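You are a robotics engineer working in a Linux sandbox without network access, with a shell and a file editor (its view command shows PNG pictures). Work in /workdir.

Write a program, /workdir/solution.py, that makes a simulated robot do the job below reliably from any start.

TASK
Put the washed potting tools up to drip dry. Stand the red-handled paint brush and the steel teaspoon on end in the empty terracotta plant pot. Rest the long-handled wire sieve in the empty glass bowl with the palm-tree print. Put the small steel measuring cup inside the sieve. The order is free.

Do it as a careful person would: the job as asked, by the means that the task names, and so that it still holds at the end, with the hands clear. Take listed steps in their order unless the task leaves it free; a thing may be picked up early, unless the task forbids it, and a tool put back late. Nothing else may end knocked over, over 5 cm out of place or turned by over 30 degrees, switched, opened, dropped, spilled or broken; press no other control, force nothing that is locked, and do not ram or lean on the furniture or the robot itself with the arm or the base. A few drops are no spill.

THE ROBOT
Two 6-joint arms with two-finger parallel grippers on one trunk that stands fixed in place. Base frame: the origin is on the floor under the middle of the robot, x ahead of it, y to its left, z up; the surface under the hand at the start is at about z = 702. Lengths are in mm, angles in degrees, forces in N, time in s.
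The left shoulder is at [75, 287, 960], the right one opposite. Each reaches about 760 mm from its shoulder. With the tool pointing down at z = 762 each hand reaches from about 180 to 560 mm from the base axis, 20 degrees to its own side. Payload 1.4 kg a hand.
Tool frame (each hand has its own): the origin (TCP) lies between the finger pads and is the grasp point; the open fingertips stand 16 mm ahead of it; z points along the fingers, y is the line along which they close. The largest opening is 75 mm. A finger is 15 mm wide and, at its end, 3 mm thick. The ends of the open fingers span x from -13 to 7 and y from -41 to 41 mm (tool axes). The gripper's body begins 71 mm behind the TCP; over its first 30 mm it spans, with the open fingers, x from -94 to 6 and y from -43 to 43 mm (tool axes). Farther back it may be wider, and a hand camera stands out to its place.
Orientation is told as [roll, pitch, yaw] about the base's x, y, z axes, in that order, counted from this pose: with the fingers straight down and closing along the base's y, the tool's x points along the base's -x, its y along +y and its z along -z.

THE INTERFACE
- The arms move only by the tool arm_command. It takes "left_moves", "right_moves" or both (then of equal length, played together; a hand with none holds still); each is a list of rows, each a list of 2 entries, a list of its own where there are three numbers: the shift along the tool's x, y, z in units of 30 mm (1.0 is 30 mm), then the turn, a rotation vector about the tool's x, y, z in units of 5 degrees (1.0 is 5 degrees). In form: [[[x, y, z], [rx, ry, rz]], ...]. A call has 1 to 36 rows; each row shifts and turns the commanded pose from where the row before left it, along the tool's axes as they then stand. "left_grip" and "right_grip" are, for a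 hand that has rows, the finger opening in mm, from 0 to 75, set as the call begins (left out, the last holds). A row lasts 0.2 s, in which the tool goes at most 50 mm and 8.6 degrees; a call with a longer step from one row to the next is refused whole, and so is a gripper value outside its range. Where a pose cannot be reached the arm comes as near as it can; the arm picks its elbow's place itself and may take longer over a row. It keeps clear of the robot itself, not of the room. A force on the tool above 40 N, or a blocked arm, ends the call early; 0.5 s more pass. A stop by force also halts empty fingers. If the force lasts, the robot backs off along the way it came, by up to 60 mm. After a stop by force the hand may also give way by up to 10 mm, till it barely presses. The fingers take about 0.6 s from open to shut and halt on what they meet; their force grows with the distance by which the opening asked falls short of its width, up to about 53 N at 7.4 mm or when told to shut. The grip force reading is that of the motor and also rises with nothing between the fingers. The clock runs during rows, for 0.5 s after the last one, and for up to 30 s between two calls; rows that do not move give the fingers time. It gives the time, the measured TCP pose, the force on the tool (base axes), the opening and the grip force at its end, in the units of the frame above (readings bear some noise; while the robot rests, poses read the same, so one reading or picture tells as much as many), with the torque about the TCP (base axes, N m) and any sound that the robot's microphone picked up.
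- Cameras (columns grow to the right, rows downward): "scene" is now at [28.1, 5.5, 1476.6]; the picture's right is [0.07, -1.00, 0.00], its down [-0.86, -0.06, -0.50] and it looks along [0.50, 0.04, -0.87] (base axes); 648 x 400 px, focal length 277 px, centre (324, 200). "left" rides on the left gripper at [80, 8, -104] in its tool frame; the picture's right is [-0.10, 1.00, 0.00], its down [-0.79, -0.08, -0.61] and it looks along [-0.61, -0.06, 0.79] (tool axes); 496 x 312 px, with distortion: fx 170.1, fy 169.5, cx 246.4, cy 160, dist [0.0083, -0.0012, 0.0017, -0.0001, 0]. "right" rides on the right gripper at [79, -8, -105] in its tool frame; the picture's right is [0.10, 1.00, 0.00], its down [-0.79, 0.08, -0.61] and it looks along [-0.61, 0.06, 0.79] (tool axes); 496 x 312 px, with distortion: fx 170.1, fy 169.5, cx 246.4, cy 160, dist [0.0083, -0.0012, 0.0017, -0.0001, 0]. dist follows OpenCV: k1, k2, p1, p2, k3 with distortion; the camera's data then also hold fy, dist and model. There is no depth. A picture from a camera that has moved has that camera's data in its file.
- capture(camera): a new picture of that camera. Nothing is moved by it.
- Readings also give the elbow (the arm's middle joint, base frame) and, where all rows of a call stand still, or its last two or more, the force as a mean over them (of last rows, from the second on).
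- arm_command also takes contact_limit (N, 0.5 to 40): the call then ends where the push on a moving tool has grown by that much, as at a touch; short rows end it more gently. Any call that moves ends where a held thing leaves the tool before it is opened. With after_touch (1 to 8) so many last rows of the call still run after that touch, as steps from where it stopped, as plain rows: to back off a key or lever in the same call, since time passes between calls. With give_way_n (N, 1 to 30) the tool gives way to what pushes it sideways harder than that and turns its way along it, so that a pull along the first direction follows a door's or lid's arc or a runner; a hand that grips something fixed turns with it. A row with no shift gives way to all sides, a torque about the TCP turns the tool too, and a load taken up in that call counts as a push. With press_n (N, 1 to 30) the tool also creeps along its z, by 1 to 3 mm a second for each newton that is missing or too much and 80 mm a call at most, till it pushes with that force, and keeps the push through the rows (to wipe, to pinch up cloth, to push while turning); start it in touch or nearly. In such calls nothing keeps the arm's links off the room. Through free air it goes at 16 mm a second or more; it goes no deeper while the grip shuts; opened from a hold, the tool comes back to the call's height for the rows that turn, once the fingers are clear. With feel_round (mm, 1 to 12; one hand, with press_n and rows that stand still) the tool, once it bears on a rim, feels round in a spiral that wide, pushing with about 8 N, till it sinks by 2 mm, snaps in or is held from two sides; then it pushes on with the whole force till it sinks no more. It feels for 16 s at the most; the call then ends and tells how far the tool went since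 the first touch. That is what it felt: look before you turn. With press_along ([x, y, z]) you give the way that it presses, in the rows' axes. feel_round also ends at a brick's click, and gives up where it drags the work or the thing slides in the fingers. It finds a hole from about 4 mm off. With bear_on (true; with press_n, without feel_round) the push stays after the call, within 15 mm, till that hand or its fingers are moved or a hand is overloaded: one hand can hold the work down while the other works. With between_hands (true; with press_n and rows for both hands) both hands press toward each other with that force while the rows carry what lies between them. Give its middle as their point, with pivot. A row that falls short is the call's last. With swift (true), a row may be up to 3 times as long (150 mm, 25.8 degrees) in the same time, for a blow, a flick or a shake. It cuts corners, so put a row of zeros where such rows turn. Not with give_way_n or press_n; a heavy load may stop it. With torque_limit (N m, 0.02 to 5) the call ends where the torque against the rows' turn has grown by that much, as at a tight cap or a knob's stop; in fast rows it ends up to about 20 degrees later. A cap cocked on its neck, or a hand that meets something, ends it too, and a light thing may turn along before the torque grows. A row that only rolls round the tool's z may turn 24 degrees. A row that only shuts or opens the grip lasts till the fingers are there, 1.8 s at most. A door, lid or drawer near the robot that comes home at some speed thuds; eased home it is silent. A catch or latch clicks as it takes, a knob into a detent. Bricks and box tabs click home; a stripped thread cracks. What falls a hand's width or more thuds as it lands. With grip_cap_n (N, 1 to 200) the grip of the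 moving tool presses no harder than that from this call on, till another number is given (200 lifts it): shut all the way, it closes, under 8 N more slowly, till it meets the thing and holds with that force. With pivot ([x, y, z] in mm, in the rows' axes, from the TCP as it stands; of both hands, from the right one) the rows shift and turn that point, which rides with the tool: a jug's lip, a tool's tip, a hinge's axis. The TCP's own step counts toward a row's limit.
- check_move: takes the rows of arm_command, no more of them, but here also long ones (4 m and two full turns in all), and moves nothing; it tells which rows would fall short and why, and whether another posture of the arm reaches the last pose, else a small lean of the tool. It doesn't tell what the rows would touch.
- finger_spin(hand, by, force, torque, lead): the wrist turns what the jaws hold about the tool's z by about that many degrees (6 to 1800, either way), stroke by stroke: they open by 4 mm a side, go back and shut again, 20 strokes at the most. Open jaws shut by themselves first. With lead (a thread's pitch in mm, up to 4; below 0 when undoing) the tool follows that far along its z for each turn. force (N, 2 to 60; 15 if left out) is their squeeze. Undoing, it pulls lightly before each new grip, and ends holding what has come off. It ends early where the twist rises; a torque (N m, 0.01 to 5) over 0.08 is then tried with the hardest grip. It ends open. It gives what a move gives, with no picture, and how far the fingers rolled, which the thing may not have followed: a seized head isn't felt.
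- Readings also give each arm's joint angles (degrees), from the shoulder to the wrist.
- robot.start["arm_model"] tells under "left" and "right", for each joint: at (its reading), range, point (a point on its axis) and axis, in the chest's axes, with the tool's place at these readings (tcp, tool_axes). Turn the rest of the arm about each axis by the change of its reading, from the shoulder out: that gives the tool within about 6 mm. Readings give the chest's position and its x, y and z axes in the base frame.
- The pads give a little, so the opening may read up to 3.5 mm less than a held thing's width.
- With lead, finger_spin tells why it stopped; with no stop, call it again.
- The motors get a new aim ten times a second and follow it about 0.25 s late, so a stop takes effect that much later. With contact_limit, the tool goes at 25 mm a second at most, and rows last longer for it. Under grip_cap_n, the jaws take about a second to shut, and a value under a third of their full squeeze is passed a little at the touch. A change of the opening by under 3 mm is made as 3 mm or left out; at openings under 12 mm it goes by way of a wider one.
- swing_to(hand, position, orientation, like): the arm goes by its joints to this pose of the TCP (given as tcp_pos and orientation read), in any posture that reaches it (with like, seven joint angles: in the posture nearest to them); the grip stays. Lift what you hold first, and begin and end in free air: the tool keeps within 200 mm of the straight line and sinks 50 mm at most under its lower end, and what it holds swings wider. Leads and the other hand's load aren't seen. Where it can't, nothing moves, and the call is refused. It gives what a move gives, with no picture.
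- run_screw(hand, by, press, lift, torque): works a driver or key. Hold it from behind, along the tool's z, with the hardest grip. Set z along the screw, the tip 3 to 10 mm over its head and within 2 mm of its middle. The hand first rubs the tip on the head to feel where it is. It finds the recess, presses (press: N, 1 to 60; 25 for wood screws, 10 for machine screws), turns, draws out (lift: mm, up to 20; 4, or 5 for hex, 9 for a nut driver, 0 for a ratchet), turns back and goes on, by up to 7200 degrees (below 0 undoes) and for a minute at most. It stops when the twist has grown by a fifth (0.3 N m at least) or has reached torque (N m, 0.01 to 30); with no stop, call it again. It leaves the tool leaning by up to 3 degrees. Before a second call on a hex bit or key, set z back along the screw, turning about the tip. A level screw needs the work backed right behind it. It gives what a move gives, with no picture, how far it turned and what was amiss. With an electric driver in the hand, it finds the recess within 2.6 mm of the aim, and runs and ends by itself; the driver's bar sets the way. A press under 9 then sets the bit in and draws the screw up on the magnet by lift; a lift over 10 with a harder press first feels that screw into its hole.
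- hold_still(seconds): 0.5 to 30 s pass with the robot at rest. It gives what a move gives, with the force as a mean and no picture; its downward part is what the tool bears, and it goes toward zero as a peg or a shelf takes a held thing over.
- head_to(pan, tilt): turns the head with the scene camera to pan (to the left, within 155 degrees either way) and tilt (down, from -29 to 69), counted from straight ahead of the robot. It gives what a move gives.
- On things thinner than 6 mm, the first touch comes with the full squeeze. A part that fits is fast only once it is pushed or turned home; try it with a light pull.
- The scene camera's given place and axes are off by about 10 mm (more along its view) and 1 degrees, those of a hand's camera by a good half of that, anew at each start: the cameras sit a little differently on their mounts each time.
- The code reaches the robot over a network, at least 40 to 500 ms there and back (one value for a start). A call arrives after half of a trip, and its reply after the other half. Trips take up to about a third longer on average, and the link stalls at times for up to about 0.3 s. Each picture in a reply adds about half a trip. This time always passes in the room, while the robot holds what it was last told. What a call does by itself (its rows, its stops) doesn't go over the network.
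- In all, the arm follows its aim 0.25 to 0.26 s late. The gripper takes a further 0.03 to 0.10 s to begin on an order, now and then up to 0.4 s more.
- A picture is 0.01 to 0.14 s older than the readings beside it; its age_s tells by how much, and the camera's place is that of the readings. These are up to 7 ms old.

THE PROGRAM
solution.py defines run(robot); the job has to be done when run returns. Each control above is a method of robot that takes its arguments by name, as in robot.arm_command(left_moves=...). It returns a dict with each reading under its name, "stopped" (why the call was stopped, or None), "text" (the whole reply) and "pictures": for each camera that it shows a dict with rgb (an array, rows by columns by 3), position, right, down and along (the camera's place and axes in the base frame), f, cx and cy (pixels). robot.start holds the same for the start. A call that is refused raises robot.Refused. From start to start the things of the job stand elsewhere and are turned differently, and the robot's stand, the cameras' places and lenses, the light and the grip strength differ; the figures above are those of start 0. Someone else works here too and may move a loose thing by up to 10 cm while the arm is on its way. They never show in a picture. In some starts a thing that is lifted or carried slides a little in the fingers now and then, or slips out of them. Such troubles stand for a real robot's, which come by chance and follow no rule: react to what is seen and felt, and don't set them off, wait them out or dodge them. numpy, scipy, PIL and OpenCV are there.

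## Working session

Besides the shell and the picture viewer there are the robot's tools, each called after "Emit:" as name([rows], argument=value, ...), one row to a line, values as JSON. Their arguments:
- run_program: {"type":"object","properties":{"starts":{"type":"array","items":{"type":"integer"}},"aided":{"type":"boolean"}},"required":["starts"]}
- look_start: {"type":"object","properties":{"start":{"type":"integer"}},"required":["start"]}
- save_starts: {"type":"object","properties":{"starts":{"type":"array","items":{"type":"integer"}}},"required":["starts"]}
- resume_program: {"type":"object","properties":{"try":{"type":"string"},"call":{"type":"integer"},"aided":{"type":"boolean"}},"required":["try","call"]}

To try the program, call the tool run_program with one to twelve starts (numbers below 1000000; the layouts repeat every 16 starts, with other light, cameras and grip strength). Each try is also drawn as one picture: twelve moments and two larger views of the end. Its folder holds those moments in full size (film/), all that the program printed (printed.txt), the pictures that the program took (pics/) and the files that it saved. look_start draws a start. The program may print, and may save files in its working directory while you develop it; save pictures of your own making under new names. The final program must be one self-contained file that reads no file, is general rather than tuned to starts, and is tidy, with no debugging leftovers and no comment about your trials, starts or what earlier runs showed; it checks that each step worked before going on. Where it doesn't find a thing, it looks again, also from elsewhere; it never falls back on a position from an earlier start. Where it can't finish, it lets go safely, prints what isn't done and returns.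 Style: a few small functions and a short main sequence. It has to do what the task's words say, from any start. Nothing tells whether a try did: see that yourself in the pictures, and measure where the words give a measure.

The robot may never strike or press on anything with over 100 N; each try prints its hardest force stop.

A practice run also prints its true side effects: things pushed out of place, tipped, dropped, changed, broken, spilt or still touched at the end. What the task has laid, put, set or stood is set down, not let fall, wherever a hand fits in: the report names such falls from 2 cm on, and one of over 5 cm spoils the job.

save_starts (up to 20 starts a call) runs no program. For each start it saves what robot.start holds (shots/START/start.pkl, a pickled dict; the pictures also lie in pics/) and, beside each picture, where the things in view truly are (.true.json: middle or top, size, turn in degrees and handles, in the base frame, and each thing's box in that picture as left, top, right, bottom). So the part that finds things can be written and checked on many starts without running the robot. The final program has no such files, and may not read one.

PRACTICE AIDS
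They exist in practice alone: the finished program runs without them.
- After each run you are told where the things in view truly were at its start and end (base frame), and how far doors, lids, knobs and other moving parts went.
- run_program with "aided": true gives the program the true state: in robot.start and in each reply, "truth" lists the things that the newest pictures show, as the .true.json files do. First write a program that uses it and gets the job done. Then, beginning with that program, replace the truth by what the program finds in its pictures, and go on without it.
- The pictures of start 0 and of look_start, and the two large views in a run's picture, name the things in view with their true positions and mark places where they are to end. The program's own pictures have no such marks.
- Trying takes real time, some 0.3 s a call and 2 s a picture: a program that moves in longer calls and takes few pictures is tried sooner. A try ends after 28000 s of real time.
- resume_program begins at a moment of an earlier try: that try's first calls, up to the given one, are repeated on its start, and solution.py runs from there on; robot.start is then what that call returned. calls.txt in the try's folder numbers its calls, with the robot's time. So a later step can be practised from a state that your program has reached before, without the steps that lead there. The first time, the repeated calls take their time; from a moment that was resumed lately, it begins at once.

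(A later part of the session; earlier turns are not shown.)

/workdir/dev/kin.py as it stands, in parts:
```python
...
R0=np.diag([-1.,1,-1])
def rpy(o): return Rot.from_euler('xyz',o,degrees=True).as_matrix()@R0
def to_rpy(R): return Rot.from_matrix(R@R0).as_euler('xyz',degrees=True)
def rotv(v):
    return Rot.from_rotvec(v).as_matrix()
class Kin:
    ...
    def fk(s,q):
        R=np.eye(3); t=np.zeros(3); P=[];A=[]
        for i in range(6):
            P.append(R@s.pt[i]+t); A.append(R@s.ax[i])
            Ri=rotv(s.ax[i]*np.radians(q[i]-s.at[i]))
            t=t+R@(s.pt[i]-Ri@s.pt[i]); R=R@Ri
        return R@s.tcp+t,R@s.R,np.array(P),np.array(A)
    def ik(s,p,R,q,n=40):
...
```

View /workdir/runs/002_start0/film.png

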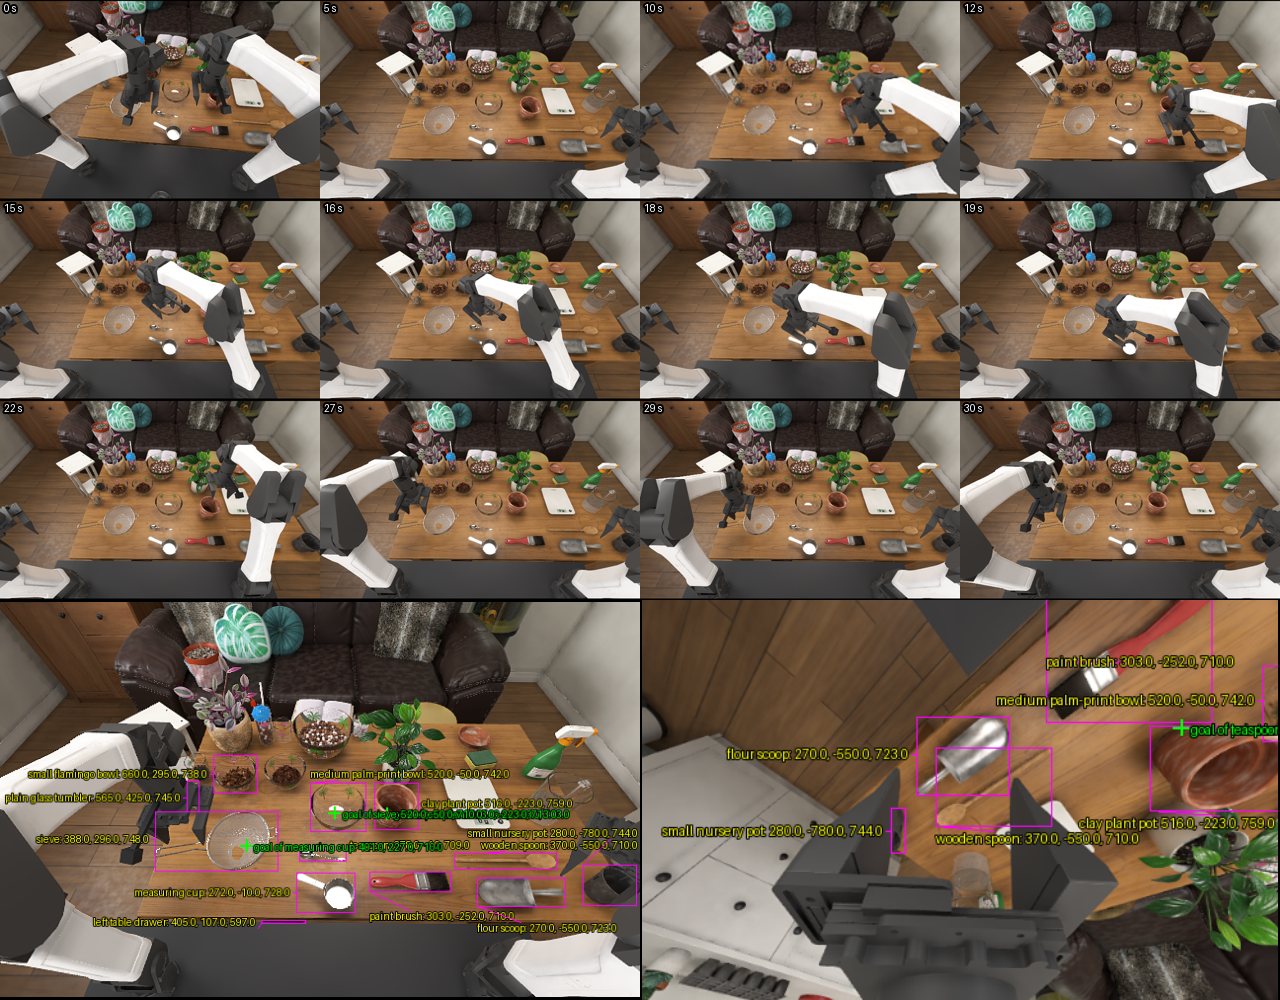

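```bash
cd /workdir/runs/002_start0/pics; python3 -c "
import cv2,numpy as np
im=cv2.imread('004_scene.png'); cv2.imwrite('/tmp/a.png',cv2.resize(im[90:340,130:560],None,fx=4,fy=4,interpolation=cv2.INTER_CUBIC))
ims=[cv2.resize(cv2.imread(f+'.png'),None,fx=1.6,fy=1.6,interpolation=cv2.INTER_CUBIC) for f in '016_right 023_right 030_right 037_right 042_left 045_left'.split()]
cv2.imwrite('/tmp/b.png',np.vstack([np.hstack(ims[2*r:2*r+2]) for r in range(3)]))
"
```

```text
(no output)
```

View /tmp/a.png

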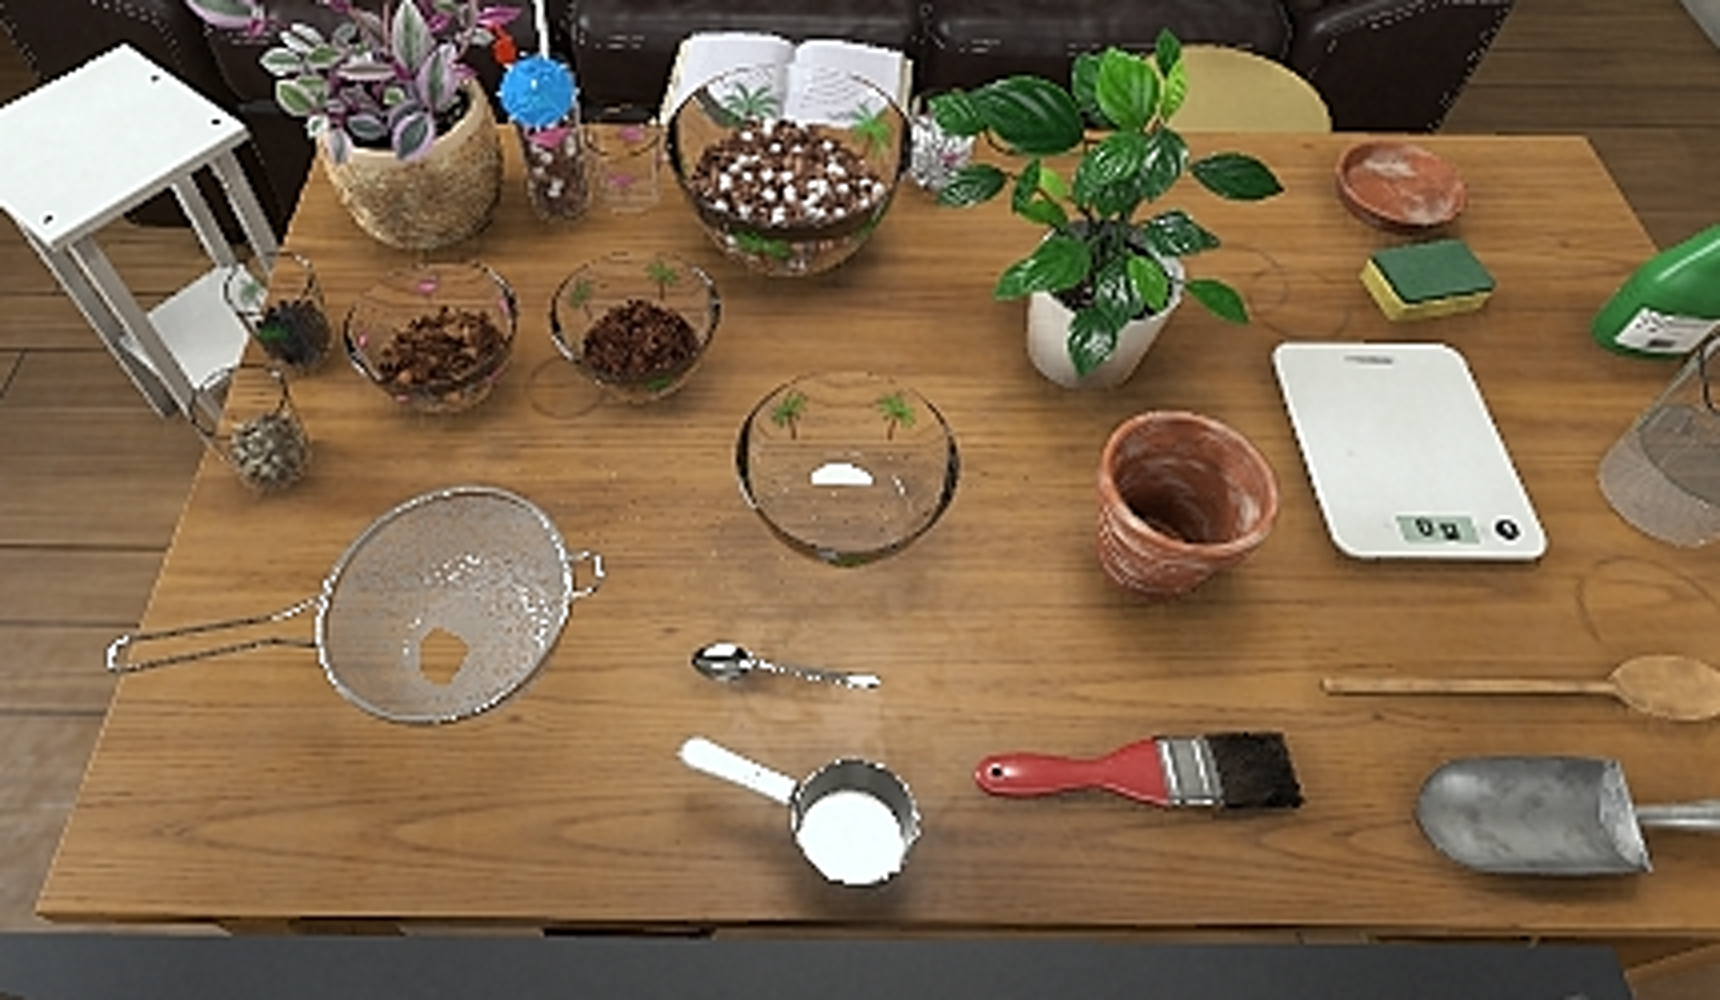

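View /tmp/b.png

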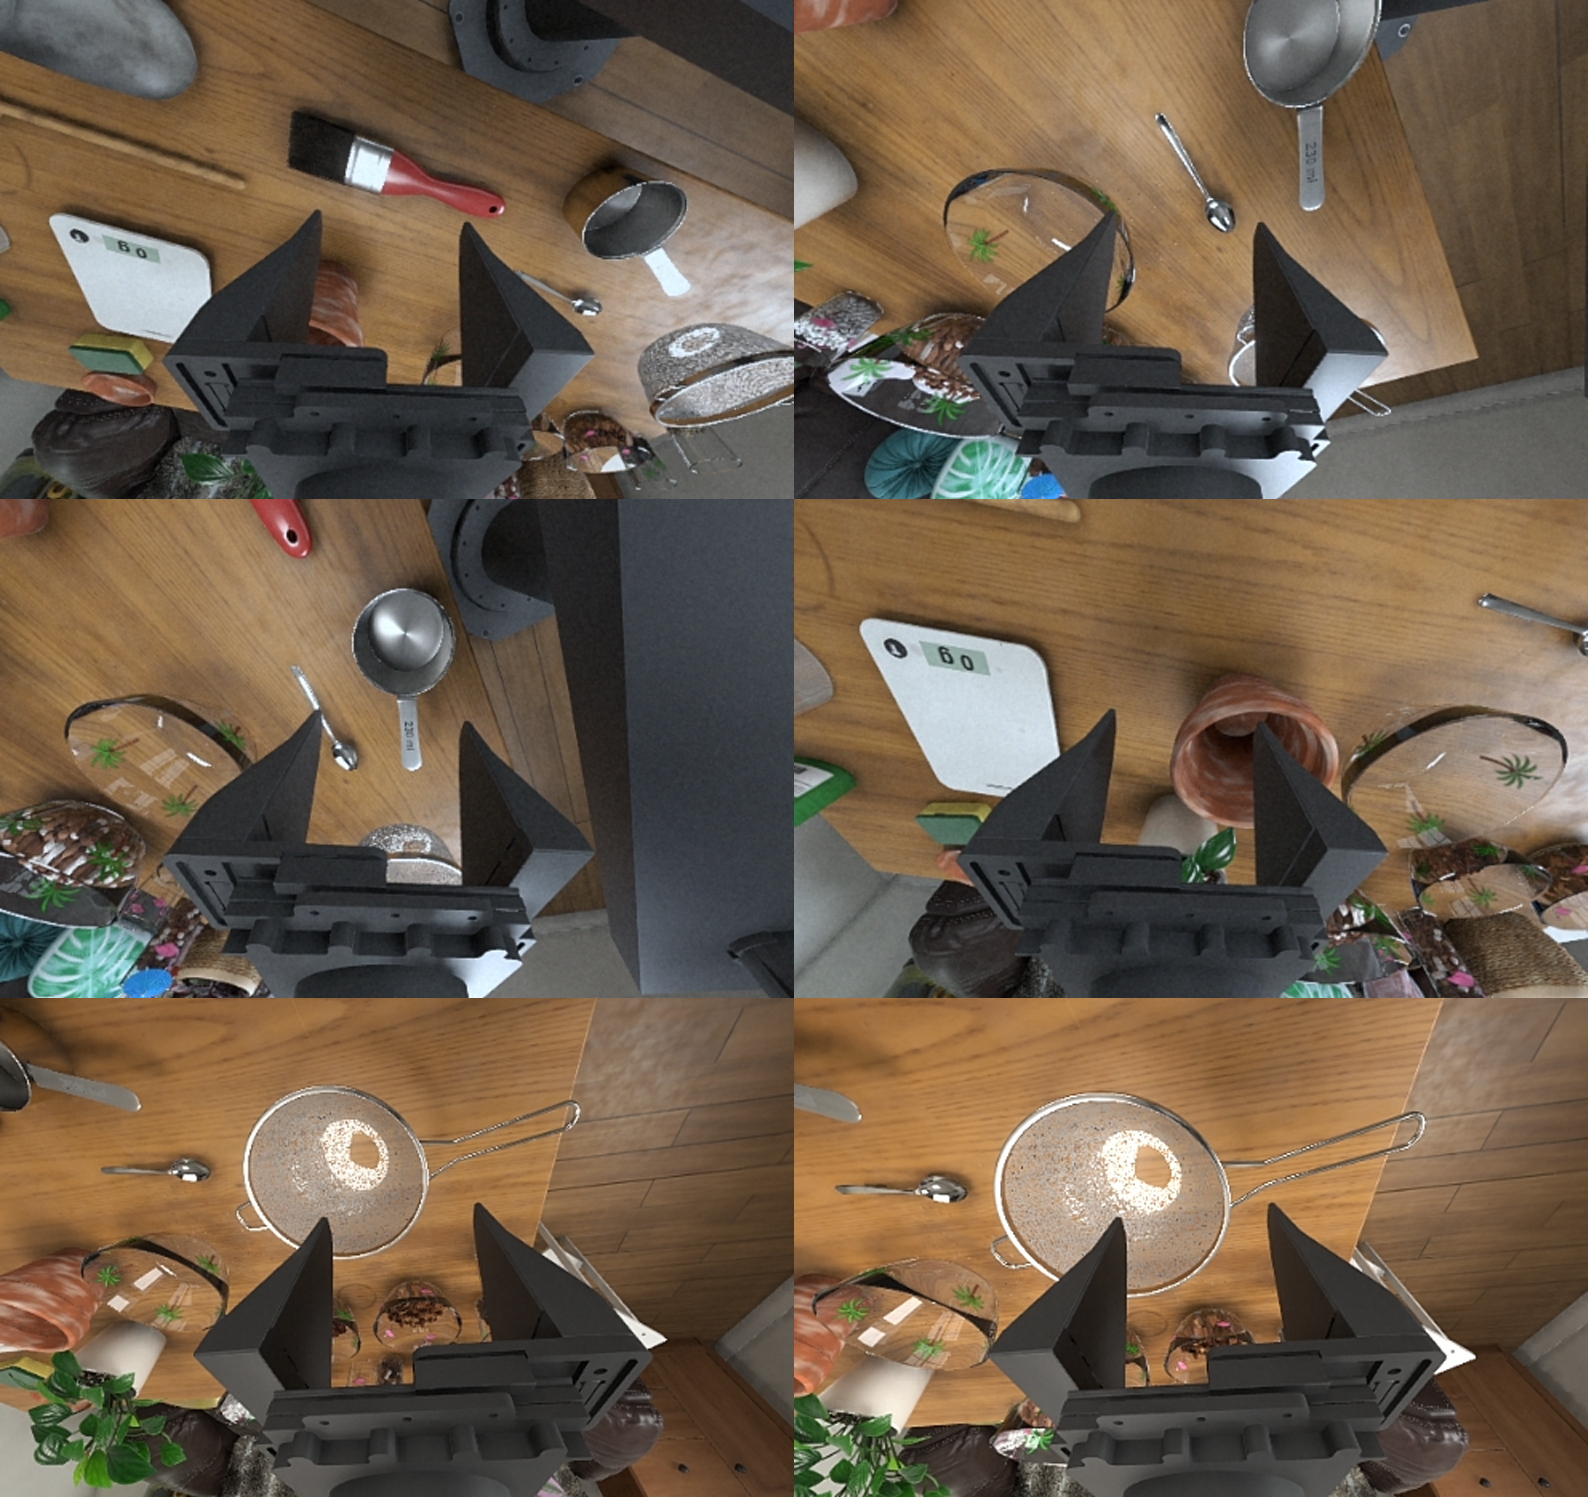

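```bash
cd /workdir; cat > dev/explore2.py <<'EOF'
import pickle,time
np.set_printoptions(precision=1,suppress=True,linewidth=150)
class Arm:
    def __init__(s,robot,h):
        s.robot,s.h=robot,h; s.k=Kin(robot.start,h); s.side=1 if h=='left' else -1
        s.take(robot.start); s.p,s.R=s.mp,s.mR
    def take(s,r):
        s.r=r; s.mp=np.array(r[s.h+'_tcp_pos']); s.mR=rpy(r[s.h+'_orientation']); s.q=np.array(r[s.h+'_joint angles'])[s.k.idx]
    def follow(s,poses,**kw):
        for i in range(0,len(poses),36):
            rows=[]
            for p,R in poses[i:i+36]:
                rows.append([list(s.R.T@(p-s.p)/30),list(np.degrees(Rot.from_matrix(s.R.T@R).as_rotvec())/5)]); s.p,s.R=p,R
            r=s.robot.arm_command(**{s.h+'_moves':rows},**kw); s.take(r)
            if r['stopped']: print('STOP',r['stopped']); s.p,s.R=s.mp,s.mR; break
        return r
    def go(s,p,R,**kw):
        q0,_=s.k.ik(s.p,s.R,s.q)
        a=np.degrees(np.arctan2(p[1]-300*s.side,p[0]-60))
        q1,e=s.k.ik(p,R,[-a*s.side,30,80,50,90,0])
        if e>1: print('unreachable',p,to_rpy(R),e); return None
        n=1
        while True:
            P=[s.k.fk(q0+(q1-q0)*t)[:2] for t in np.linspace(0,1,n+1)]
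            P[0]=(s.p,s.R);P[-1]=(p,R)
            if all(np.linalg.norm(b[0]-a[0])<40 and Rot.from_matrix(a[1].T@b[1]).magnitude()<np.radians(8) for a,b in zip(P,P[1:])): break
            n+=1
        r=s.follow(P[1:],**kw)
        print(s.h,'t',r['time_s'],p,to_rpy(R),'err',s.mp-p,np.degrees(Rot.from_matrix(s.mR@R.T).as_rotvec()),'F',r[s.h+'_wrist_force'])
        return r
def run(robot):
    log=[]
    A={h:Arm(robot,h) for h in('left','right')}
    def park(a): a.go(np.array([200,a.side*470,1010.]),rpy([0,0,a.side*50]))
    def cap(c,tag):
        r=robot.capture(camera=c); r['pictures'][c]['rgb']=np.array(r['pictures'][c]['rgb']); log.append((tag,c,r)); return r
    try:
        for a in A.values(): park(a)
        robot.head_to(pan=0,tilt=57)
        r=cap('scene','scene'); T={t['name']:np.array(t['centre']) for t in r['truth']}
        rng=np.random.default_rng(int(T['teaspoon'][0]))
        for h,names in (('right',['paint brush','clay plant pot','teaspoon','measuring cup']),('left',['measuring cup','teaspoon','sieve','medium palm-print bowl'])):
            a=A[h]
            for n in names:
                c=T[n]; done=0
                for tr in range(300):
                    az=np.degrees(np.arctan2(c[1]-300*a.side,c[0]-60))
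                    R=rpy([0,0,az]) 
                    R=Rot.from_euler('z',az,degrees=True).as_matrix()@rpy([rng.uniform(-15,15),rng.uniform(-35,15),0])@rotv([0,0,np.radians(rng.uniform(-100,100))])
                    d=R@np.array([-0.2,0,1]); d/=np.linalg.norm(d)
                    z=rng.uniform(860,900) if n=='clay plant pot' else rng.uniform(845,880)
                    cam=c-d*((z-(R@np.array([-80,0,104]))[2]-c[2])/-d[2])
                    p=cam+R@np.array([-80,0,104])
                    if d[2]>-0.6 or p[0]>c[0]+40 and n in('clay plant pot','medium palm-print bowl'): continue
                    if min((p+R@np.array(v))[2] for v in ([-94,60,-71],[-94,-60,-71],[100,0,-90]))<850 or p[0]<230: continue
                    q,e=a.k.ik(p,R,[-az*a.side,30,80,50,90,0])
                    if e>1 or (np.minimum(q-a.k.rng[:,0],a.k.rng[:,1]-q)<6).any(): continue
                    a.go(p,R); cap(h,n); done+=1
                    if done==1: cap('scene',n)
                    if done==4: break
            park(a)
        cap('scene','end')
    finally:
        pickle.dump(log,open('log.pkl','wb'))
EOF
cat dev/kin.py dev/explore2.py > solution.py
```

```text
(no output)
```

Emit:
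run_program(starts=[11,4], aided=true)

```text
start 11: the program ran to its end; ended at 114 s after 79 calls; force stops 0; side effects: none; picture: runs/003_start11/film.png
truly, at the start (base frame, mm): paint brush middle [333.0, -210.0, 710.0], turned 99.0 degrees; clay plant pot middle [484.0, -273.0, 759.0], turned 5.0 degrees; teaspoon middle [371.0, 65.0, 709.0], turned 78.0 degrees; sieve middle [367.0, 334.0, 748.0], turned -91.0 degrees; medium palm-print bowl middle [520.0, 0.0, 742.0], turned -90.0 degrees; measuring cup middle [280.0, 8.0, 728.0], turned -90.0 degrees; left table drawer middle [405.0, 157.0, 597.0], slid to 0.0 (shut 0.0, open 300.0); plain glass tumbler middle [565.0, 475.0, 745.0], turned -20.0 degrees
truly, at the end (base frame, mm): paint brush middle [333.0, -210.0, 710.0], turned 99.0 degrees; clay plant pot middle [484.0, -273.0, 759.0], turned 5.0 degrees; teaspoon middle [371.0, 65.0, 709.0], turned 78.0 degrees; sieve middle [367.0, 334.0, 748.0], turned -91.0 degrees; medium palm-print bowl middle [520.0, 0.0, 742.0], turned -90.0 degrees; measuring cup middle [280.0, 8.0, 728.0], turned -90.0 degrees; flour scoop middle [270.0, -500.0, 723.0], turned -90.0 degrees; wooden spoon middle [370.0, -500.0, 710.0], turned -90.0 degrees; small nursery pot middle [280.0, -730.0, 744.0], turned -90.0 degrees; kitchen scale tare button middle [499.0, -530.0, 721.0], slid to -0.0 (shut 0.0, open 2.0)
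truly, parts that move: left table drawer slides from 0 (shut) to 300 (open) mm: 0 at the start, 0 to 0 on the way, 0 at the end; kitchen scale tare button slides from 0 (shut) to 2 (open) mm: -0 at the start, -0 to -0 on the way, -0 at the end; right table drawer slides from 0 (shut) to 300 (open) mm: 0 at the start, 0 to 0 on the way, 0 at the end
 97.4 870. ] [-11.    3.3  95.3] err [ 0.6 -0.4  3. ] [ 0.6  0.2 -0.3] F [-5.1, -10.2, -0.8]
right t 48.0 [277.6   1.5 875.5] [  2.5 -12.9   2.7] err [ 0.5  0.5 -2.9] [-0.6  0.1  0.6] F [4.5, 7.4, -0.2]
right t 50.9 [231.1 -17.1 865.9] [-18.3 -24.8  83.4] err [ 0.2 -0.2 -1.5] [-0.2  0.5 -0.3] F [2.3, 5.4, 0.7]
right t 53.7 [233.9  41.9 849.3] [  1.4  10.9 146.9] err [ 1.4 -2.4  2.5] [ 0.2 -0.2 -0.5] F [0.5, -1.8, 0.5]
right t 57.1 [275.   -8.4 848. ] [  2.3 -25.2  57.1] err [ 0.2 -0.6 -2.9] [-0.6  0.1  0.5] F [2.9, 3.8, -0.4]
right t 61.3 [ 200. -470. 1010.] [  0.   0. -50.] err [ 0.   0.6 -1.6] [ 0.6  0.1 -0.6] F [-0.8, 1.5, -3.3]
left t 64.5 [266.   87.3 878.6] [-28.4 -11.6   6.4] err [ 2.4  1.7 -2.9] [0.7 0.3 0.2] F [3.8, -1.9, 0.3]
left t 69.0 [272.4 -29.6 848.7] [  -7.4    0.1 -125.6] err [-1.4 -0.   3.2] [-0.5  0.1  0.5] F [-2.8, 5.5, -0.8]
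left t 71.8 [303.8  32.4 860.5] [-14.7 -16.2 -52.1] err [ 0.4  0.5 -3.6] [ 0.5  0.  -0.4] F [3.7, -3.7, -1.4]
left t 73.5 [277.5  96.  868.4] [-31.1 -20.8 -14.8] err [ 1.5 -0.1 -1.5] [ 0.7 -0.1 -0.3] F [4.9, -3.9, 0.6]
left t 74.9 [351.1 105.1 849.7] [-12.6 -24.9 -19. ] err [-2.4  1.1  1.1] [-0.3 -0.   0.4] F [-4.4, 3.9, 0.3]
left t 78.1 [365.4  80.3 870.9] [   3.6  -14.1 -108.6] err [0.6 1.8 2.3] [-0.  -0.4  0.6] F [1.2, -0.5, -0.3]
left t 79.8 [322.9 114.8 849. ] [ 15.3 -32.7 -81.9] err [ 0.9 -1.1 -0.4] [ 0.6  0.3 -0.2] F [4.1, -2.7, -0.9]
left t 82.3 [401.4  36.6 853.3] [  0.8   4.6 -40.2] err [ 1.1 -0.7  4.1] [-0.8 -0.2  0.1] F [-10.3, 8.5, -1.0]
left t 84.7 [314.9 302.7 864.9] [ 24.1  -1.2 -90. ] err [-0.4 -2.7  1.2] [-0.2  0.4  0.1] F [2.9, -2.2, 0.0]
left t 88.5 [358.8 326.3 845.6] [  2.5 -31.1  22.5] err [-2.4 -1.   0.9] [-0.3  0.2 -0.6] F [-1.4, 0.8, 2.2]
left t 90.9 [334.3 310.8 862.9] [ 19.7 -22.4 -42.5] err [2.7 2.3 0.6] [ 0.3 -0.1  0.7] F [3.5, 0.2, -1.1]
left t 93.3 [367.5 328.9 878.6] [ -0.3 -12.8 -90.7] err [-0.2  0.4  0.9] [ 0.3 -0.4 -0. ] F [-4.6, -1.8, -1.0]
left t 96.1 [447.8  17.9 854.1] [  30.4    0.6 -131.3] err [-4.4  1.8  1.9] [-0.1  0.3 -0.2] F [-0.2, -0.1, -0.1]
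left t 99.7 [510.1 -12.9 848.6] [  9.3 -22.2 -32.4] err [-1.3 -3.1  4.9] [-0.4 -0.4 -0.6] F [-11.8, 9.1, -1.0]
left t 102.9 [484.   46.3 860. ] [-25.1  -5.3  60.8] err [-1.4  0.5 -6.3] [ 0.8  0.8 -0.4] F [3.1, -1.8, -0.5]
left t 108.4 [437.8 -14.5 877.1] [  25.9    8.3 -115. ] err [0.6 0.7 1.9] [-0.7  0.2  0.4] F [0.9, 0.5, 0.4]
left t 113.6 [ 200.  470. 1010.] [ 0.  0. 50.] err [1.4 1.  1.1] [ 0.3  0.2 -0.7] F [1.3, -0.7, -0.4]

start 4: the program ran to its end; ended at 118 s after 79 calls; force stops 0; side effects: none; picture: runs/003_start4/film.png
truly, at the start (base frame, mm): paint brush middle [340.0, -209.0, 710.0], turned -63.0 degrees; clay plant pot middle [527.0, -208.0, 759.0], turned -143.0 degrees; teaspoon middle [430.0, 33.0, 709.0], turned 81.0 degrees; sieve middle [500.0, 230.0, 748.0], turned 0.0 degrees; medium palm-print bowl middle [570.0, 0.0, 742.0], turned -90.0 degrees; measuring cup middle [304.0, 27.0, 728.0], turned -70.0 degrees; left table drawer middle [455.0, 157.0, 597.0], slid to 0.0 (shut 0.0, open 300.0)
truly, at the end (base frame, mm): paint brush middle [340.0, -209.0, 710.0], turned -63.0 degrees; clay plant pot middle [527.0, -208.0, 759.0], turned -143.0 degrees; teaspoon middle [430.0, 33.0, 709.0], turned 81.0 degrees; sieve middle [500.0, 230.0, 748.0], turned 0.0 degrees; medium palm-print bowl middle [570.0, 0.0, 742.0], turned -90.0 degrees; measuring cup middle [304.0, 27.0, 728.0], turned -70.0 degrees; flour scoop middle [320.0, -500.0, 723.0], turned -90.0 degrees; wooden spoon middle [420.0, -500.0, 710.0], turned -90.0 degrees; small nursery pot middle [330.0, -730.0, 744.0], turned -90.0 degrees
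truly, parts that move: left table drawer slides from 0 (shut) to 300 (open) mm: 0 at the start, 0 to 0 on the way, 0 at the end; right table drawer slides from 0 (shut) to 300 (open) mm: 0 at the start, 0 to 0 on the way, 0 at the end; kitchen scale tare button slides from 0 (shut) to 2 (open) mm: -0 at the start, -0 to -0 on the way, -0 at the end
5.5 [370.2 -12.9 849.2] [ 28.7 -11.3 -52.8] err [ 1.4  0.5 -1. ] [-0.3  0.6  0.3] F [3.8, 3.2, -1.8]
right t 51.0 [256.1  -5.8 856.8] [-24.9 -12.5 128.4] err [ 2.1 -0.6 -1. ] [-0.2  0.  -0.4] F [0.6, 0.5, -0.9]
right t 53.5 [254.4   5.9 853. ] [-21.2 -26.2  85.5] err [-0.7 -2.6  1.4] [-0.4  0.4  0.5] F [-0.4, -4.0, 0.1]
right t 55.1 [292.7  30.8 852.3] [ -5.7 -16.1  75.6] err [-2.1 -2.4  2.4] [-0.1 -0.5  0.2] F [-3.3, -5.7, 0.0]
right t 56.7 [271.5   6.2 855.4] [-15.7 -22.4  97.4] err [ 1.5  0.8 -1. ] [-0.4  0.1 -0.5] F [4.8, 4.9, 0.1]
right t 61.5 [ 200. -470. 1010.] [  0.   0. -50.] err [ 0.6 -1.6 -3.9] [0.3 0.5 0.3] F [0.6, -0.2, -1.6]
left t 66.0 [285.9  27.8 846.2] [   9.1  -16.8 -100.2] err [2.5 1.6 4.9] [-0.1 -0.3  0.6] F [0.6, 0.8, 1.6]
left t 69.4 [304.1  -6.  875.4] [ 11.1  -5.1 -29.9] err [1.  0.1 2.9] [-0.5  0.  -0.2] F [2.1, -2.3, -0.3]
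left t 72.2 [328.4  59.7 848.9] [-9.2  0.6 24.5] err [-0.2  0.1 -2.8] [ 0.6  0.4 -0.3] F [4.8, -3.5, -1.3]
left t 75.2 [305.4 -10.2 861.7] [ 10.4  -1.7 -47. ] err [ 0.9 -0.5  3. ] [-0.8 -0.   0.5] F [-2.0, 3.1, 0.2]
left t 78.0 [395.5 -22.2 857.9] [   4.3   13.6 -111.4] err [-2.6 -2.4  2.3] [-0.9  0.   0.2] F [-7.7, 10.8, -1.4]
left t 83.8 [391.9  83.7 852.7] [-22.7  -2.6  57.1] err [-1.6 -1.4 -3.8] [ 0.7  0.3 -0.3] F [5.1, -3.9, -1.7]
left t 85.4 [406.   75.4 875.6] [-14.1   0.1  60.6] err [-0.2  0.   1.5] [ 0.2 -0.5 -0.5] F [-7.7, 2.7, -1.2]
left t 89.0 [390.5  45.7 851.6] [  6.7 -26.7 -41.9] err [ 0.8 -0.6  3.7] [-0.7  0.   0.6] F [-0.2, -0.9, 0.7]
left t 91.1 [480.2 202.1 866.2] [ 15.4 -10.7 -59.4] err [0.7 0.2 1.6] [-0.1 -0.8  0.5] F [0.8, -0.9, -0.2]
left t 96.1 [454.6 251.2 875.1] [-21.2  -8.4  81.5] err [-0.8 -2.6 -3.7] [-0.1  0.7 -0.5] F [-0.4, -1.6, 1.0]
left t 101.7 [498.  209.8 850.8] [ -0.7 -11.2 -98.9] err [0.7 3.9 2.8] [ 0.3 -0.6  0.5] F [-4.0, 0.5, -0.4]
left t 103.6 [453.7 205.4 850.7] [ 24.1  -5.5 -93.8] err [ 1.4  0.4 -3.4] [-0.1  0.6  0. ] F [6.3, -1.4, -2.4]
left t 106.0 [535.4   5.2 873. ] [ 14.8 -18.7 -82.6] err [2.7 3.2 4. ] [ 0.1 -0.9  0.2] F [-9.9, 8.5, -1.5]
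left t 110.0 [541.4  89.2 878.3] [-35.   -9.7  20. ] err [ 0.1  0.6 -7.6] [ 0.6  0.7 -0.2] F [0.4, -1.1, -1.2]
left t 111.4 [560.7  60.1 866.7] [-25.2  -5.5  28.2] err [0.4 1.8 5.1] [-0.5 -0.7 -0.1] F [-8.9, 3.9, -0.8]
left t 113.0 [559.7  50.1 878.1] [-16.6   0.1  48.9] err [-0.2  2.2  4.9] [-0.5 -0.5 -0.2] F [-10.6, 4.6, -2.8]
left t 118.1 [ 200.  470. 1010.] [ 0.  0. 50.] err [ 2.8  0.2 -1.8] [ 0.2 -0.3  0.2] F [3.4, 3.2, 2.3]
```

```bash
cd /workdir; ls runs/003_start11; python3 -c "
import pickle,cv2,numpy as np
L=pickle.load(open('runs/003_start11/log.pkl','rb'))
ims=[]
for i,(tag,c,r) in enumerate(L):
    if c!='scene':
        im=np.ascontiguousarray(r['pictures'][c]['rgb'][:,:,::-1]); cv2.putText(im,str(i),(5,300),0,0.7,(0,255,255),2); ims.append(im)
print(len(ims))
ims=ims[:16]+ims[24:]
cv2.imwrite('/tmp/a.png',np.vstack([np.hstack(ims[4*r:4*r+4]) for r in range(6)]))
"
```

```text
calls.txt
film
film.png
log.pkl
pics
printed.txt
solution.py
32
```

View /tmp/a.png

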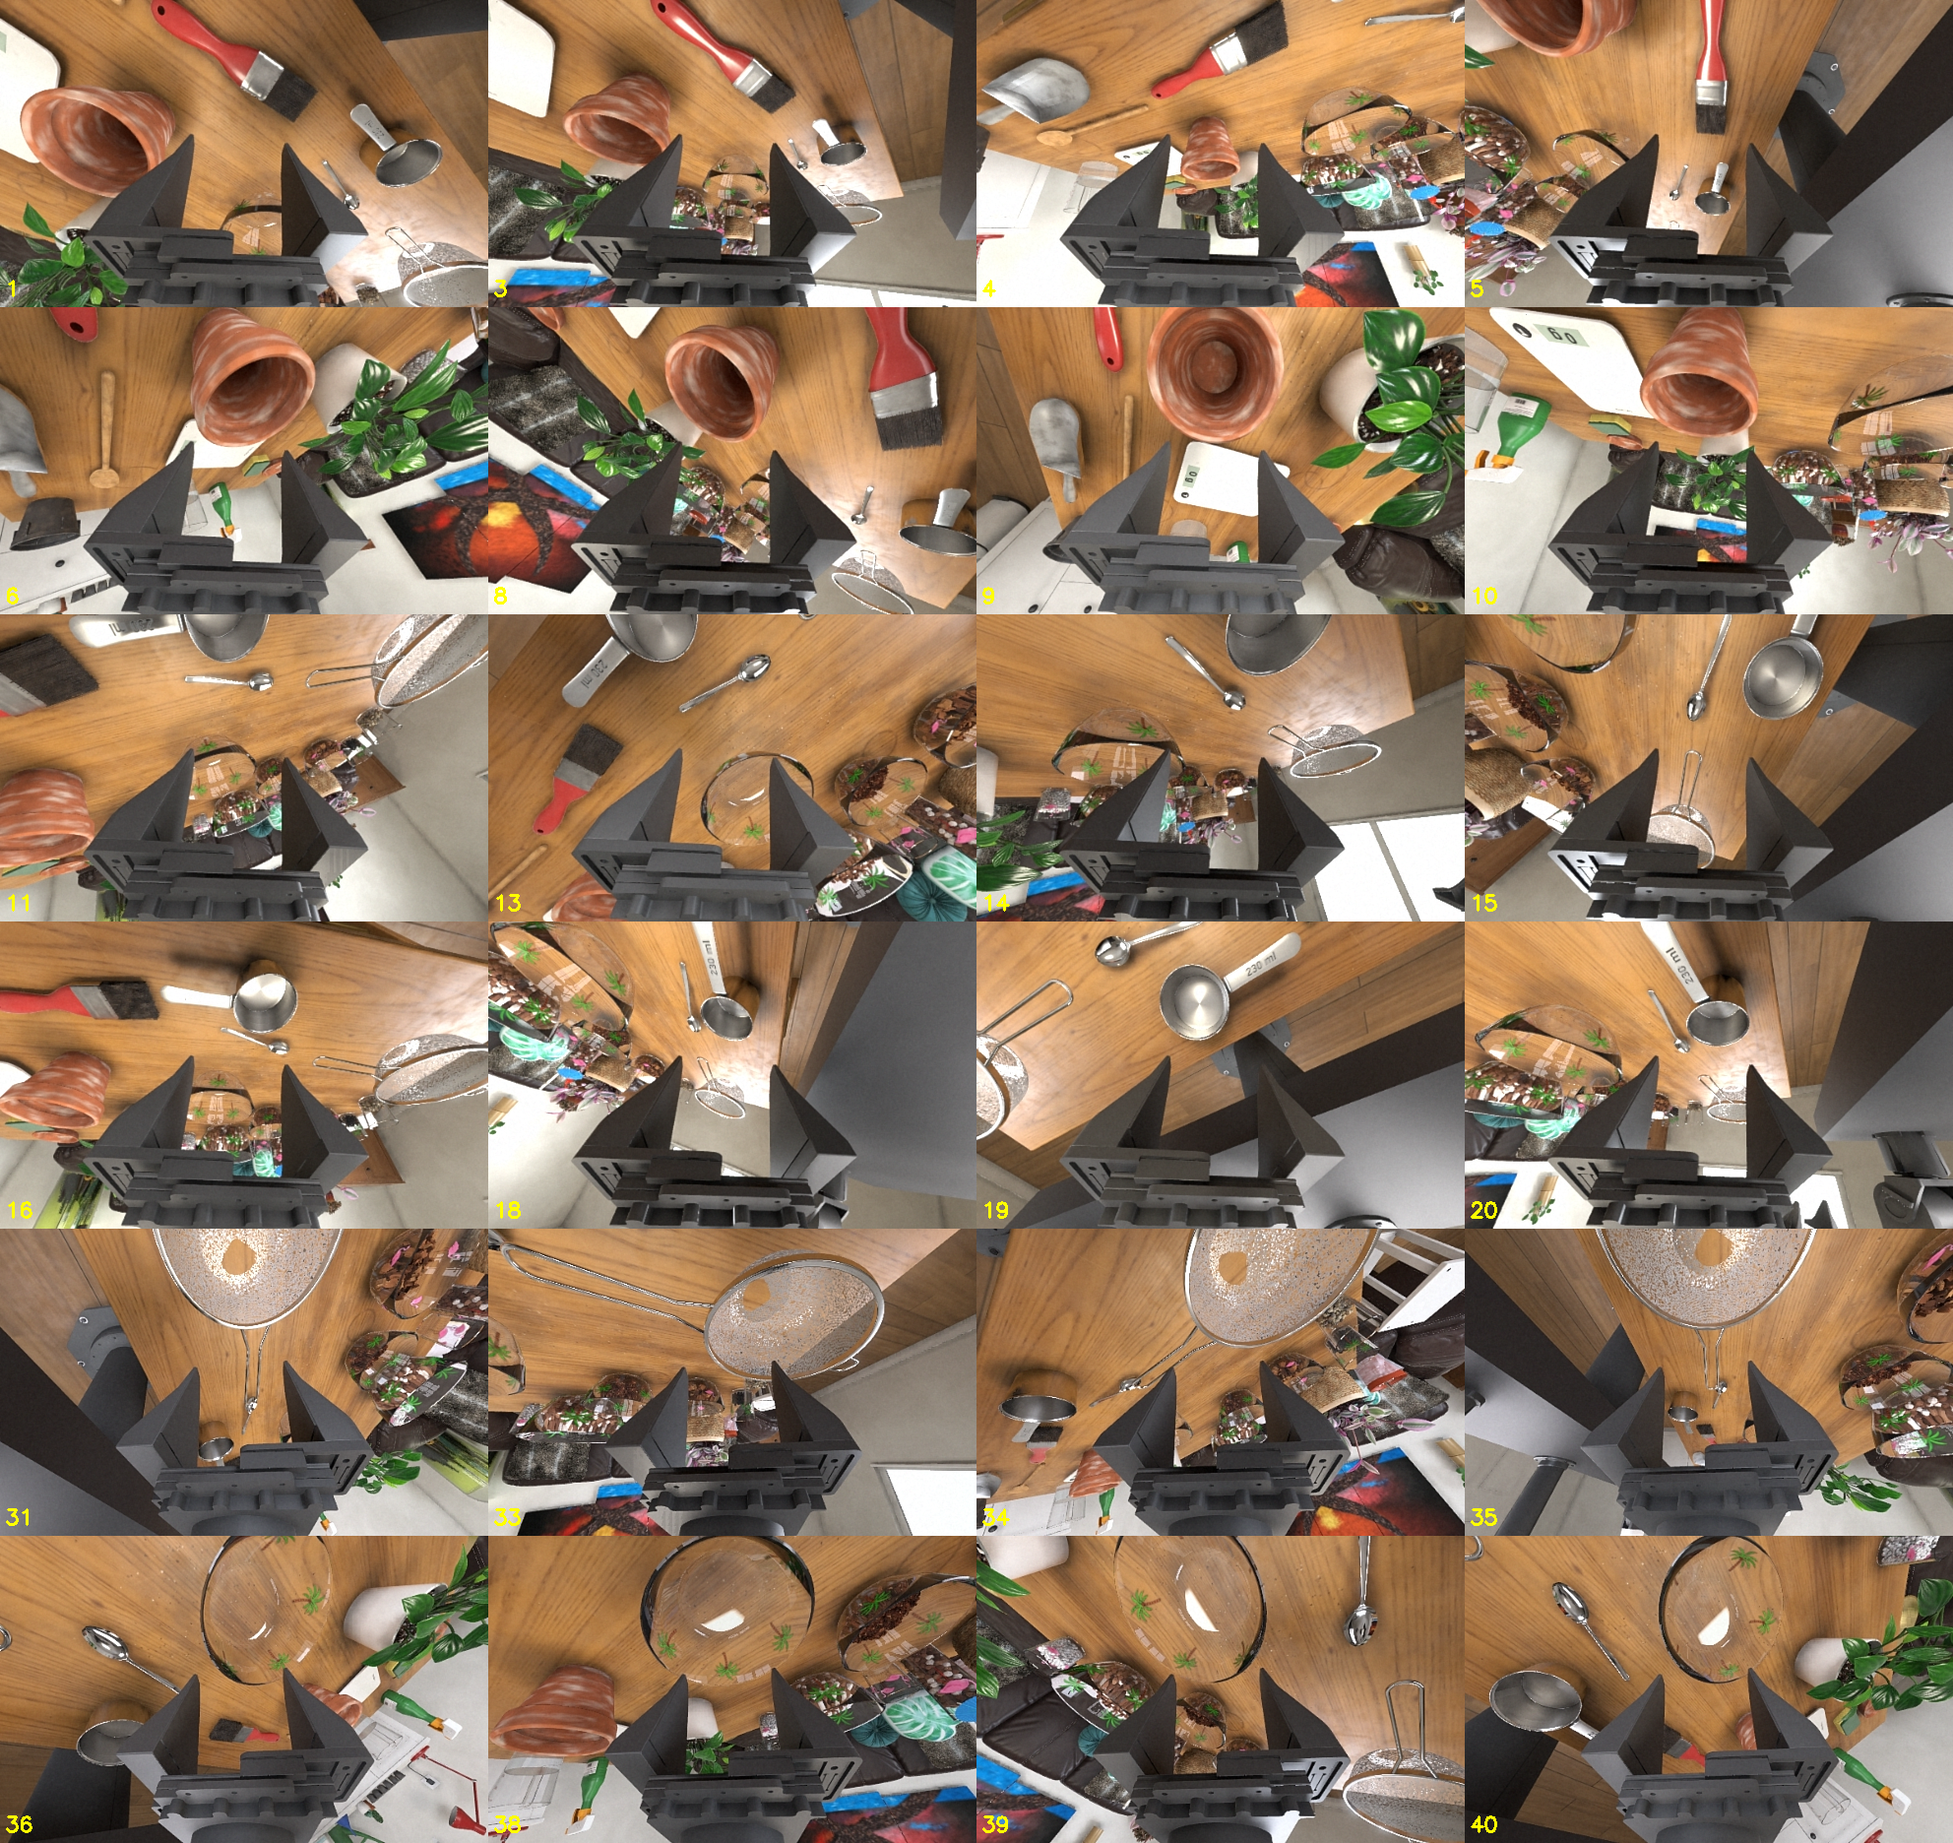

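```bash
cd /workdir; cat > dev/geo.py <<'EOF'
import numpy as np, cv2, pickle
from scipy.spatial.transform import Rotation as Rot
np.set_printoptions(precision=1,suppress=True,linewidth=170)
class Cam:
    def __init__(s,pic):
        s.rgb=np.array(pic['rgb']); s.c=np.array(pic['position'],float)
        s.R=Rot.from_matrix(np.array([pic['right'],pic['down'],pic['along']]).T).as_matrix()
        s.f=np.array([pic['f'],pic.get('fy',pic['f'])]); s.pp=np.array([pic['cx'],pic['cy']]); s.d=np.array(pic.get('dist',[0]*5),float)
        s.c0,s.R0=s.c.copy(),s.R.copy(); s.hand='fy' in pic
    def set(s,x):
        s.c=s.c0+x[:3]; s.R=Rot.from_rotvec(np.radians(x[3:6])).as_matrix()@s.R0
    def proj(s,P):
        X=(P-s.c)@s.R; z=np.maximum(X[...,2],1); x=np.clip(X[...,0]/z,-3,3); y=np.clip(X[...,1]/z,-3,3)
        k1,k2,p1,p2,_=s.d; r=np.minimum(x*x+y*y,4); g=1+k1*r+k2*r*r
        return np.stack([x*g+2*p1*x*y+p2*(r+2*x*x),y*g+p1*(r+2*y*y)+2*p2*x*y],-1)*s.f+s.pp-0.5
    def norm(s,uv):
        K=np.array([[s.f[0],0,s.pp[0]-.5],[0,s.f[1],s.pp[1]-.5],[0,0,1]])
        n=cv2.undistortPoints(np.asarray(uv,float).reshape(-1,1,2),K,s.d).reshape(-1,2)
        return np.c_[n,np.ones(len(n))]
    def back(s,uv,z):
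        d=s.norm(uv)@s.R.T
        return s.c+d*((z-s.c[2])/d[:,2])[:,None]
    def ortho(s,img,x0,y0,nx,ny,res,z=702,interp=cv2.INTER_CUBIC):
        X,Y=np.meshgrid(x0-np.arange(nx)*res,y0-np.arange(ny)*res,indexing='ij')
        uv=s.proj(np.stack([X,Y,np.full_like(X,z,dtype=float)],-1)).astype(np.float32)
        return cv2.remap(img,uv[...,0],uv[...,1],interp)
def woodmask(cam):
    im=cv2.GaussianBlur(cam.rgb,(0,0),1.2).astype(np.float32)+3
    a=np.log(im[...,0]/im[...,1]); b=np.log(im[...,1]/im[...,2])
    m=(a>0.08)&(b>0.1)&(b>0.75*a)&(b<3*a)&(im[...,0]>60)
    if cam.hand: m[225:]=0
    return cv2.erode(m.astype(np.uint8),np.ones((7,7)),borderValue=0)
EOF
cat > dev/ba.py <<'EOF'
import sys; sys.path.insert(0,'dev')
from geo import *
from scipy.optimize import least_squares
from scipy.sparse import lil_matrix
run=sys.argv[1]
L=pickle.load(open(run+'/log.pkl','rb'))
T={t['name']:t for t in L[0][2]['truth']}
bx,by=T['medium palm-print bowl']['centre'][:2]
cams=[Cam(r['pictures'][c]) for tag,c,r in L]
use=[i for i,c in enumerate(cams) if c.hand or i==0]
x0,y0,nx,ny=bx+200,by+470,490,1000
X,Y=np.meshgrid(x0-np.arange(nx)*1.,y0-np.arange(ny)*1.,indexing='ij')
def prep(c):
    g=np.log(c.rgb.astype(np.float32).mean(2)+10); m=woodmask(c)
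    og=c.ortho(g,x0,y0,nx,ny,1.); om=c.ortho(m,x0,y0,nx,ny,1.,interp=cv2.INTER_NEAREST)
    om&=(np.hypot(X-c.c[0],Y-c.c[1])<1.3*(c.c[2]-702))&(np.hypot(X-bx,Y-by)>110)
    w=om.astype(np.float32); B=lambda s:cv2.GaussianBlur(og*w,(0,0),s)/(cv2.GaussianBlur(w,(0,0),s)+1e-4)
    return np.clip(B(1.0)-B(7),-.08,.08)*w,om
par=np.zeros((len(cams),6))
for it,(S,H) in enumerate(((30,30),(14,26),(6,24),(4,24))):
    O={i:prep(cams[i]) for i in use}
    E={i:cv2.boxFilter(O[i][1].astype(np.float32),-1,(2*H+1,2*H+1))>0.9 for i in use}
    M=[]
    for i in use:
        for j in use:
            if j<=i: continue
            pts=np.argwhere((E[i]&E[j])[::25,::25])*25
            got=[]
            for r,c in pts:
                if r<H+S or c<H+S or r>=nx-H-S or c>=ny-H-S: continue
                n=cv2.matchTemplate(O[j][0][r-H-S:r+H+S+1,c-H-S:c+H+S+1],O[i][0][r-H:r+H+1,c-H:c+H+1],cv2.TM_CCOEFF_NORMED)
                a,b=np.unravel_index(n.argmax(),n.shape)
                if n[a,b]<(0.5 if it<2 else 0.6) or min(a,b)==0 or max(a,b)==2*S: continue
                da=(n[a-1,b]-n[a+1,b])/(2*(n[a-1,b]-2*n[a,b]+n[a+1,b])); db=(n[a,b-1]-n[a,b+1])/(2*(n[a,b-1]-2*n[a,b]+n[a,b+1]))
                got.append([x0-r,y0-c,702,x0-(r+a-S+da),y0-(c+b-S+db),702])
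            if len(got)>=2:
                g=np.array(got); M.append((i,j,cams[i].norm(cams[i].proj(g[:,:3])),cams[j].norm(cams[j].proj(g[:,3:]))))
    N=sum(len(m[2]) for m in M)
    def res(p):
        p=p.reshape(-1,6)
        for i in use: cams[i].set(p[i])
        out=[]
        for i,j,a,b in M:
            f=lambda c,n:(lambda d:c.c+d*((702-c.c[2])/d[:,2])[:,None])(n@c.R.T)
            e=(f(cams[i],a)-f(cams[j],b))[:,:2]*[1,0.5]
            out.append((e/np.sqrt(1+(e**2).sum(1,keepdims=True)/(S/4)**2)).ravel())
        return np.concatenate(out+[(p/[6,6,6,4,4,4]).ravel()])
    J=lil_matrix((2*N+par.size,par.size)); k=0
    for i,j,a,b in M:
        J[k:k+2*len(a),6*i:6*i+6]=1; J[k:k+2*len(a),6*j:6*j+6]=1; k+=2*len(a)
    for q in range(par.size): J[k+q,q]=1
    s=least_squares(res,par.ravel(),jac_sparsity=J,max_nfev=40,x_scale='jac'); par=s.x.reshape(-1,6); r=res(s.x)[:2*N]
    print(it,N,np.percentile(np.abs(r),[50,75,90]).round(2).tolist())
cnt=np.zeros(len(cams),int)
for i,j,a,b in M: cnt[i]+=len(a); cnt[j]+=len(a)
pickle.dump((par,cnt),open(run+'/ba.pkl','wb'))
from kin import rpy
for i in use:
    tag,c,r=L[i]
    if c=='scene': print('scene',par[i],cnt[i]); continue
    Rt=rpy(r[c+'_orientation']); dR=cams[i].R@cams[i].R0.T
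    dt=cams[i].c+dR@(np.array(r[c+'_tcp_pos'])-cams[i].c0)-r[c+'_tcp_pos']
    print(i,c[0],cnt[i],'cam',par[i,:3],'rot',par[i,3:],'rot_tool',Rt.T@par[i,3:],'tcp',dt,'q',np.round(r[c+'_joint angles']).astype(int))
acc=np.zeros((nx,ny,3));w=np.zeros((nx,ny))
for i in use[1:]:
    c=cams[i]; m=O[i][1]/(1+(np.hypot(X-c.c[0],Y-c.c[1])/100)**4); acc+=O[i][0][...,None]*m[...,None]; w+=m
mos=np.clip(128+1500*acc/(w[...,None]+1e-6),0,255).astype(np.uint8)
cv2.imwrite('/tmp/a.png',np.vstack([mos,np.clip(128+1500*O[0][0],0,255).astype(np.uint8)[...,None].repeat(3,2)]))
EOF
time python3 dev/ba.py runs/003_start11
```

```text
0 2048 [0.27, 0.53, 1.01]
1 3340 [0.12, 0.26, 0.55]
2 3708 [0.1, 0.21, 0.41]
3 3729 [0.1, 0.2, 0.37]
scene [ 0.6 -8.1  6.5 -0.5 -0.1  1. ] 635Traceback (most recent call last):
  File "/workdir/dev/ba.py", line 61, in <module>
    Rt=rpy(r[c+'_orientation']); dR=cams[i].R@cams[i].R0.T
           ~^^^^^^^^^^^^^^^^^^
KeyError: 'right_orientation'

real	0m57.500s
user	0m55.691s
sys	0m2.405s
```

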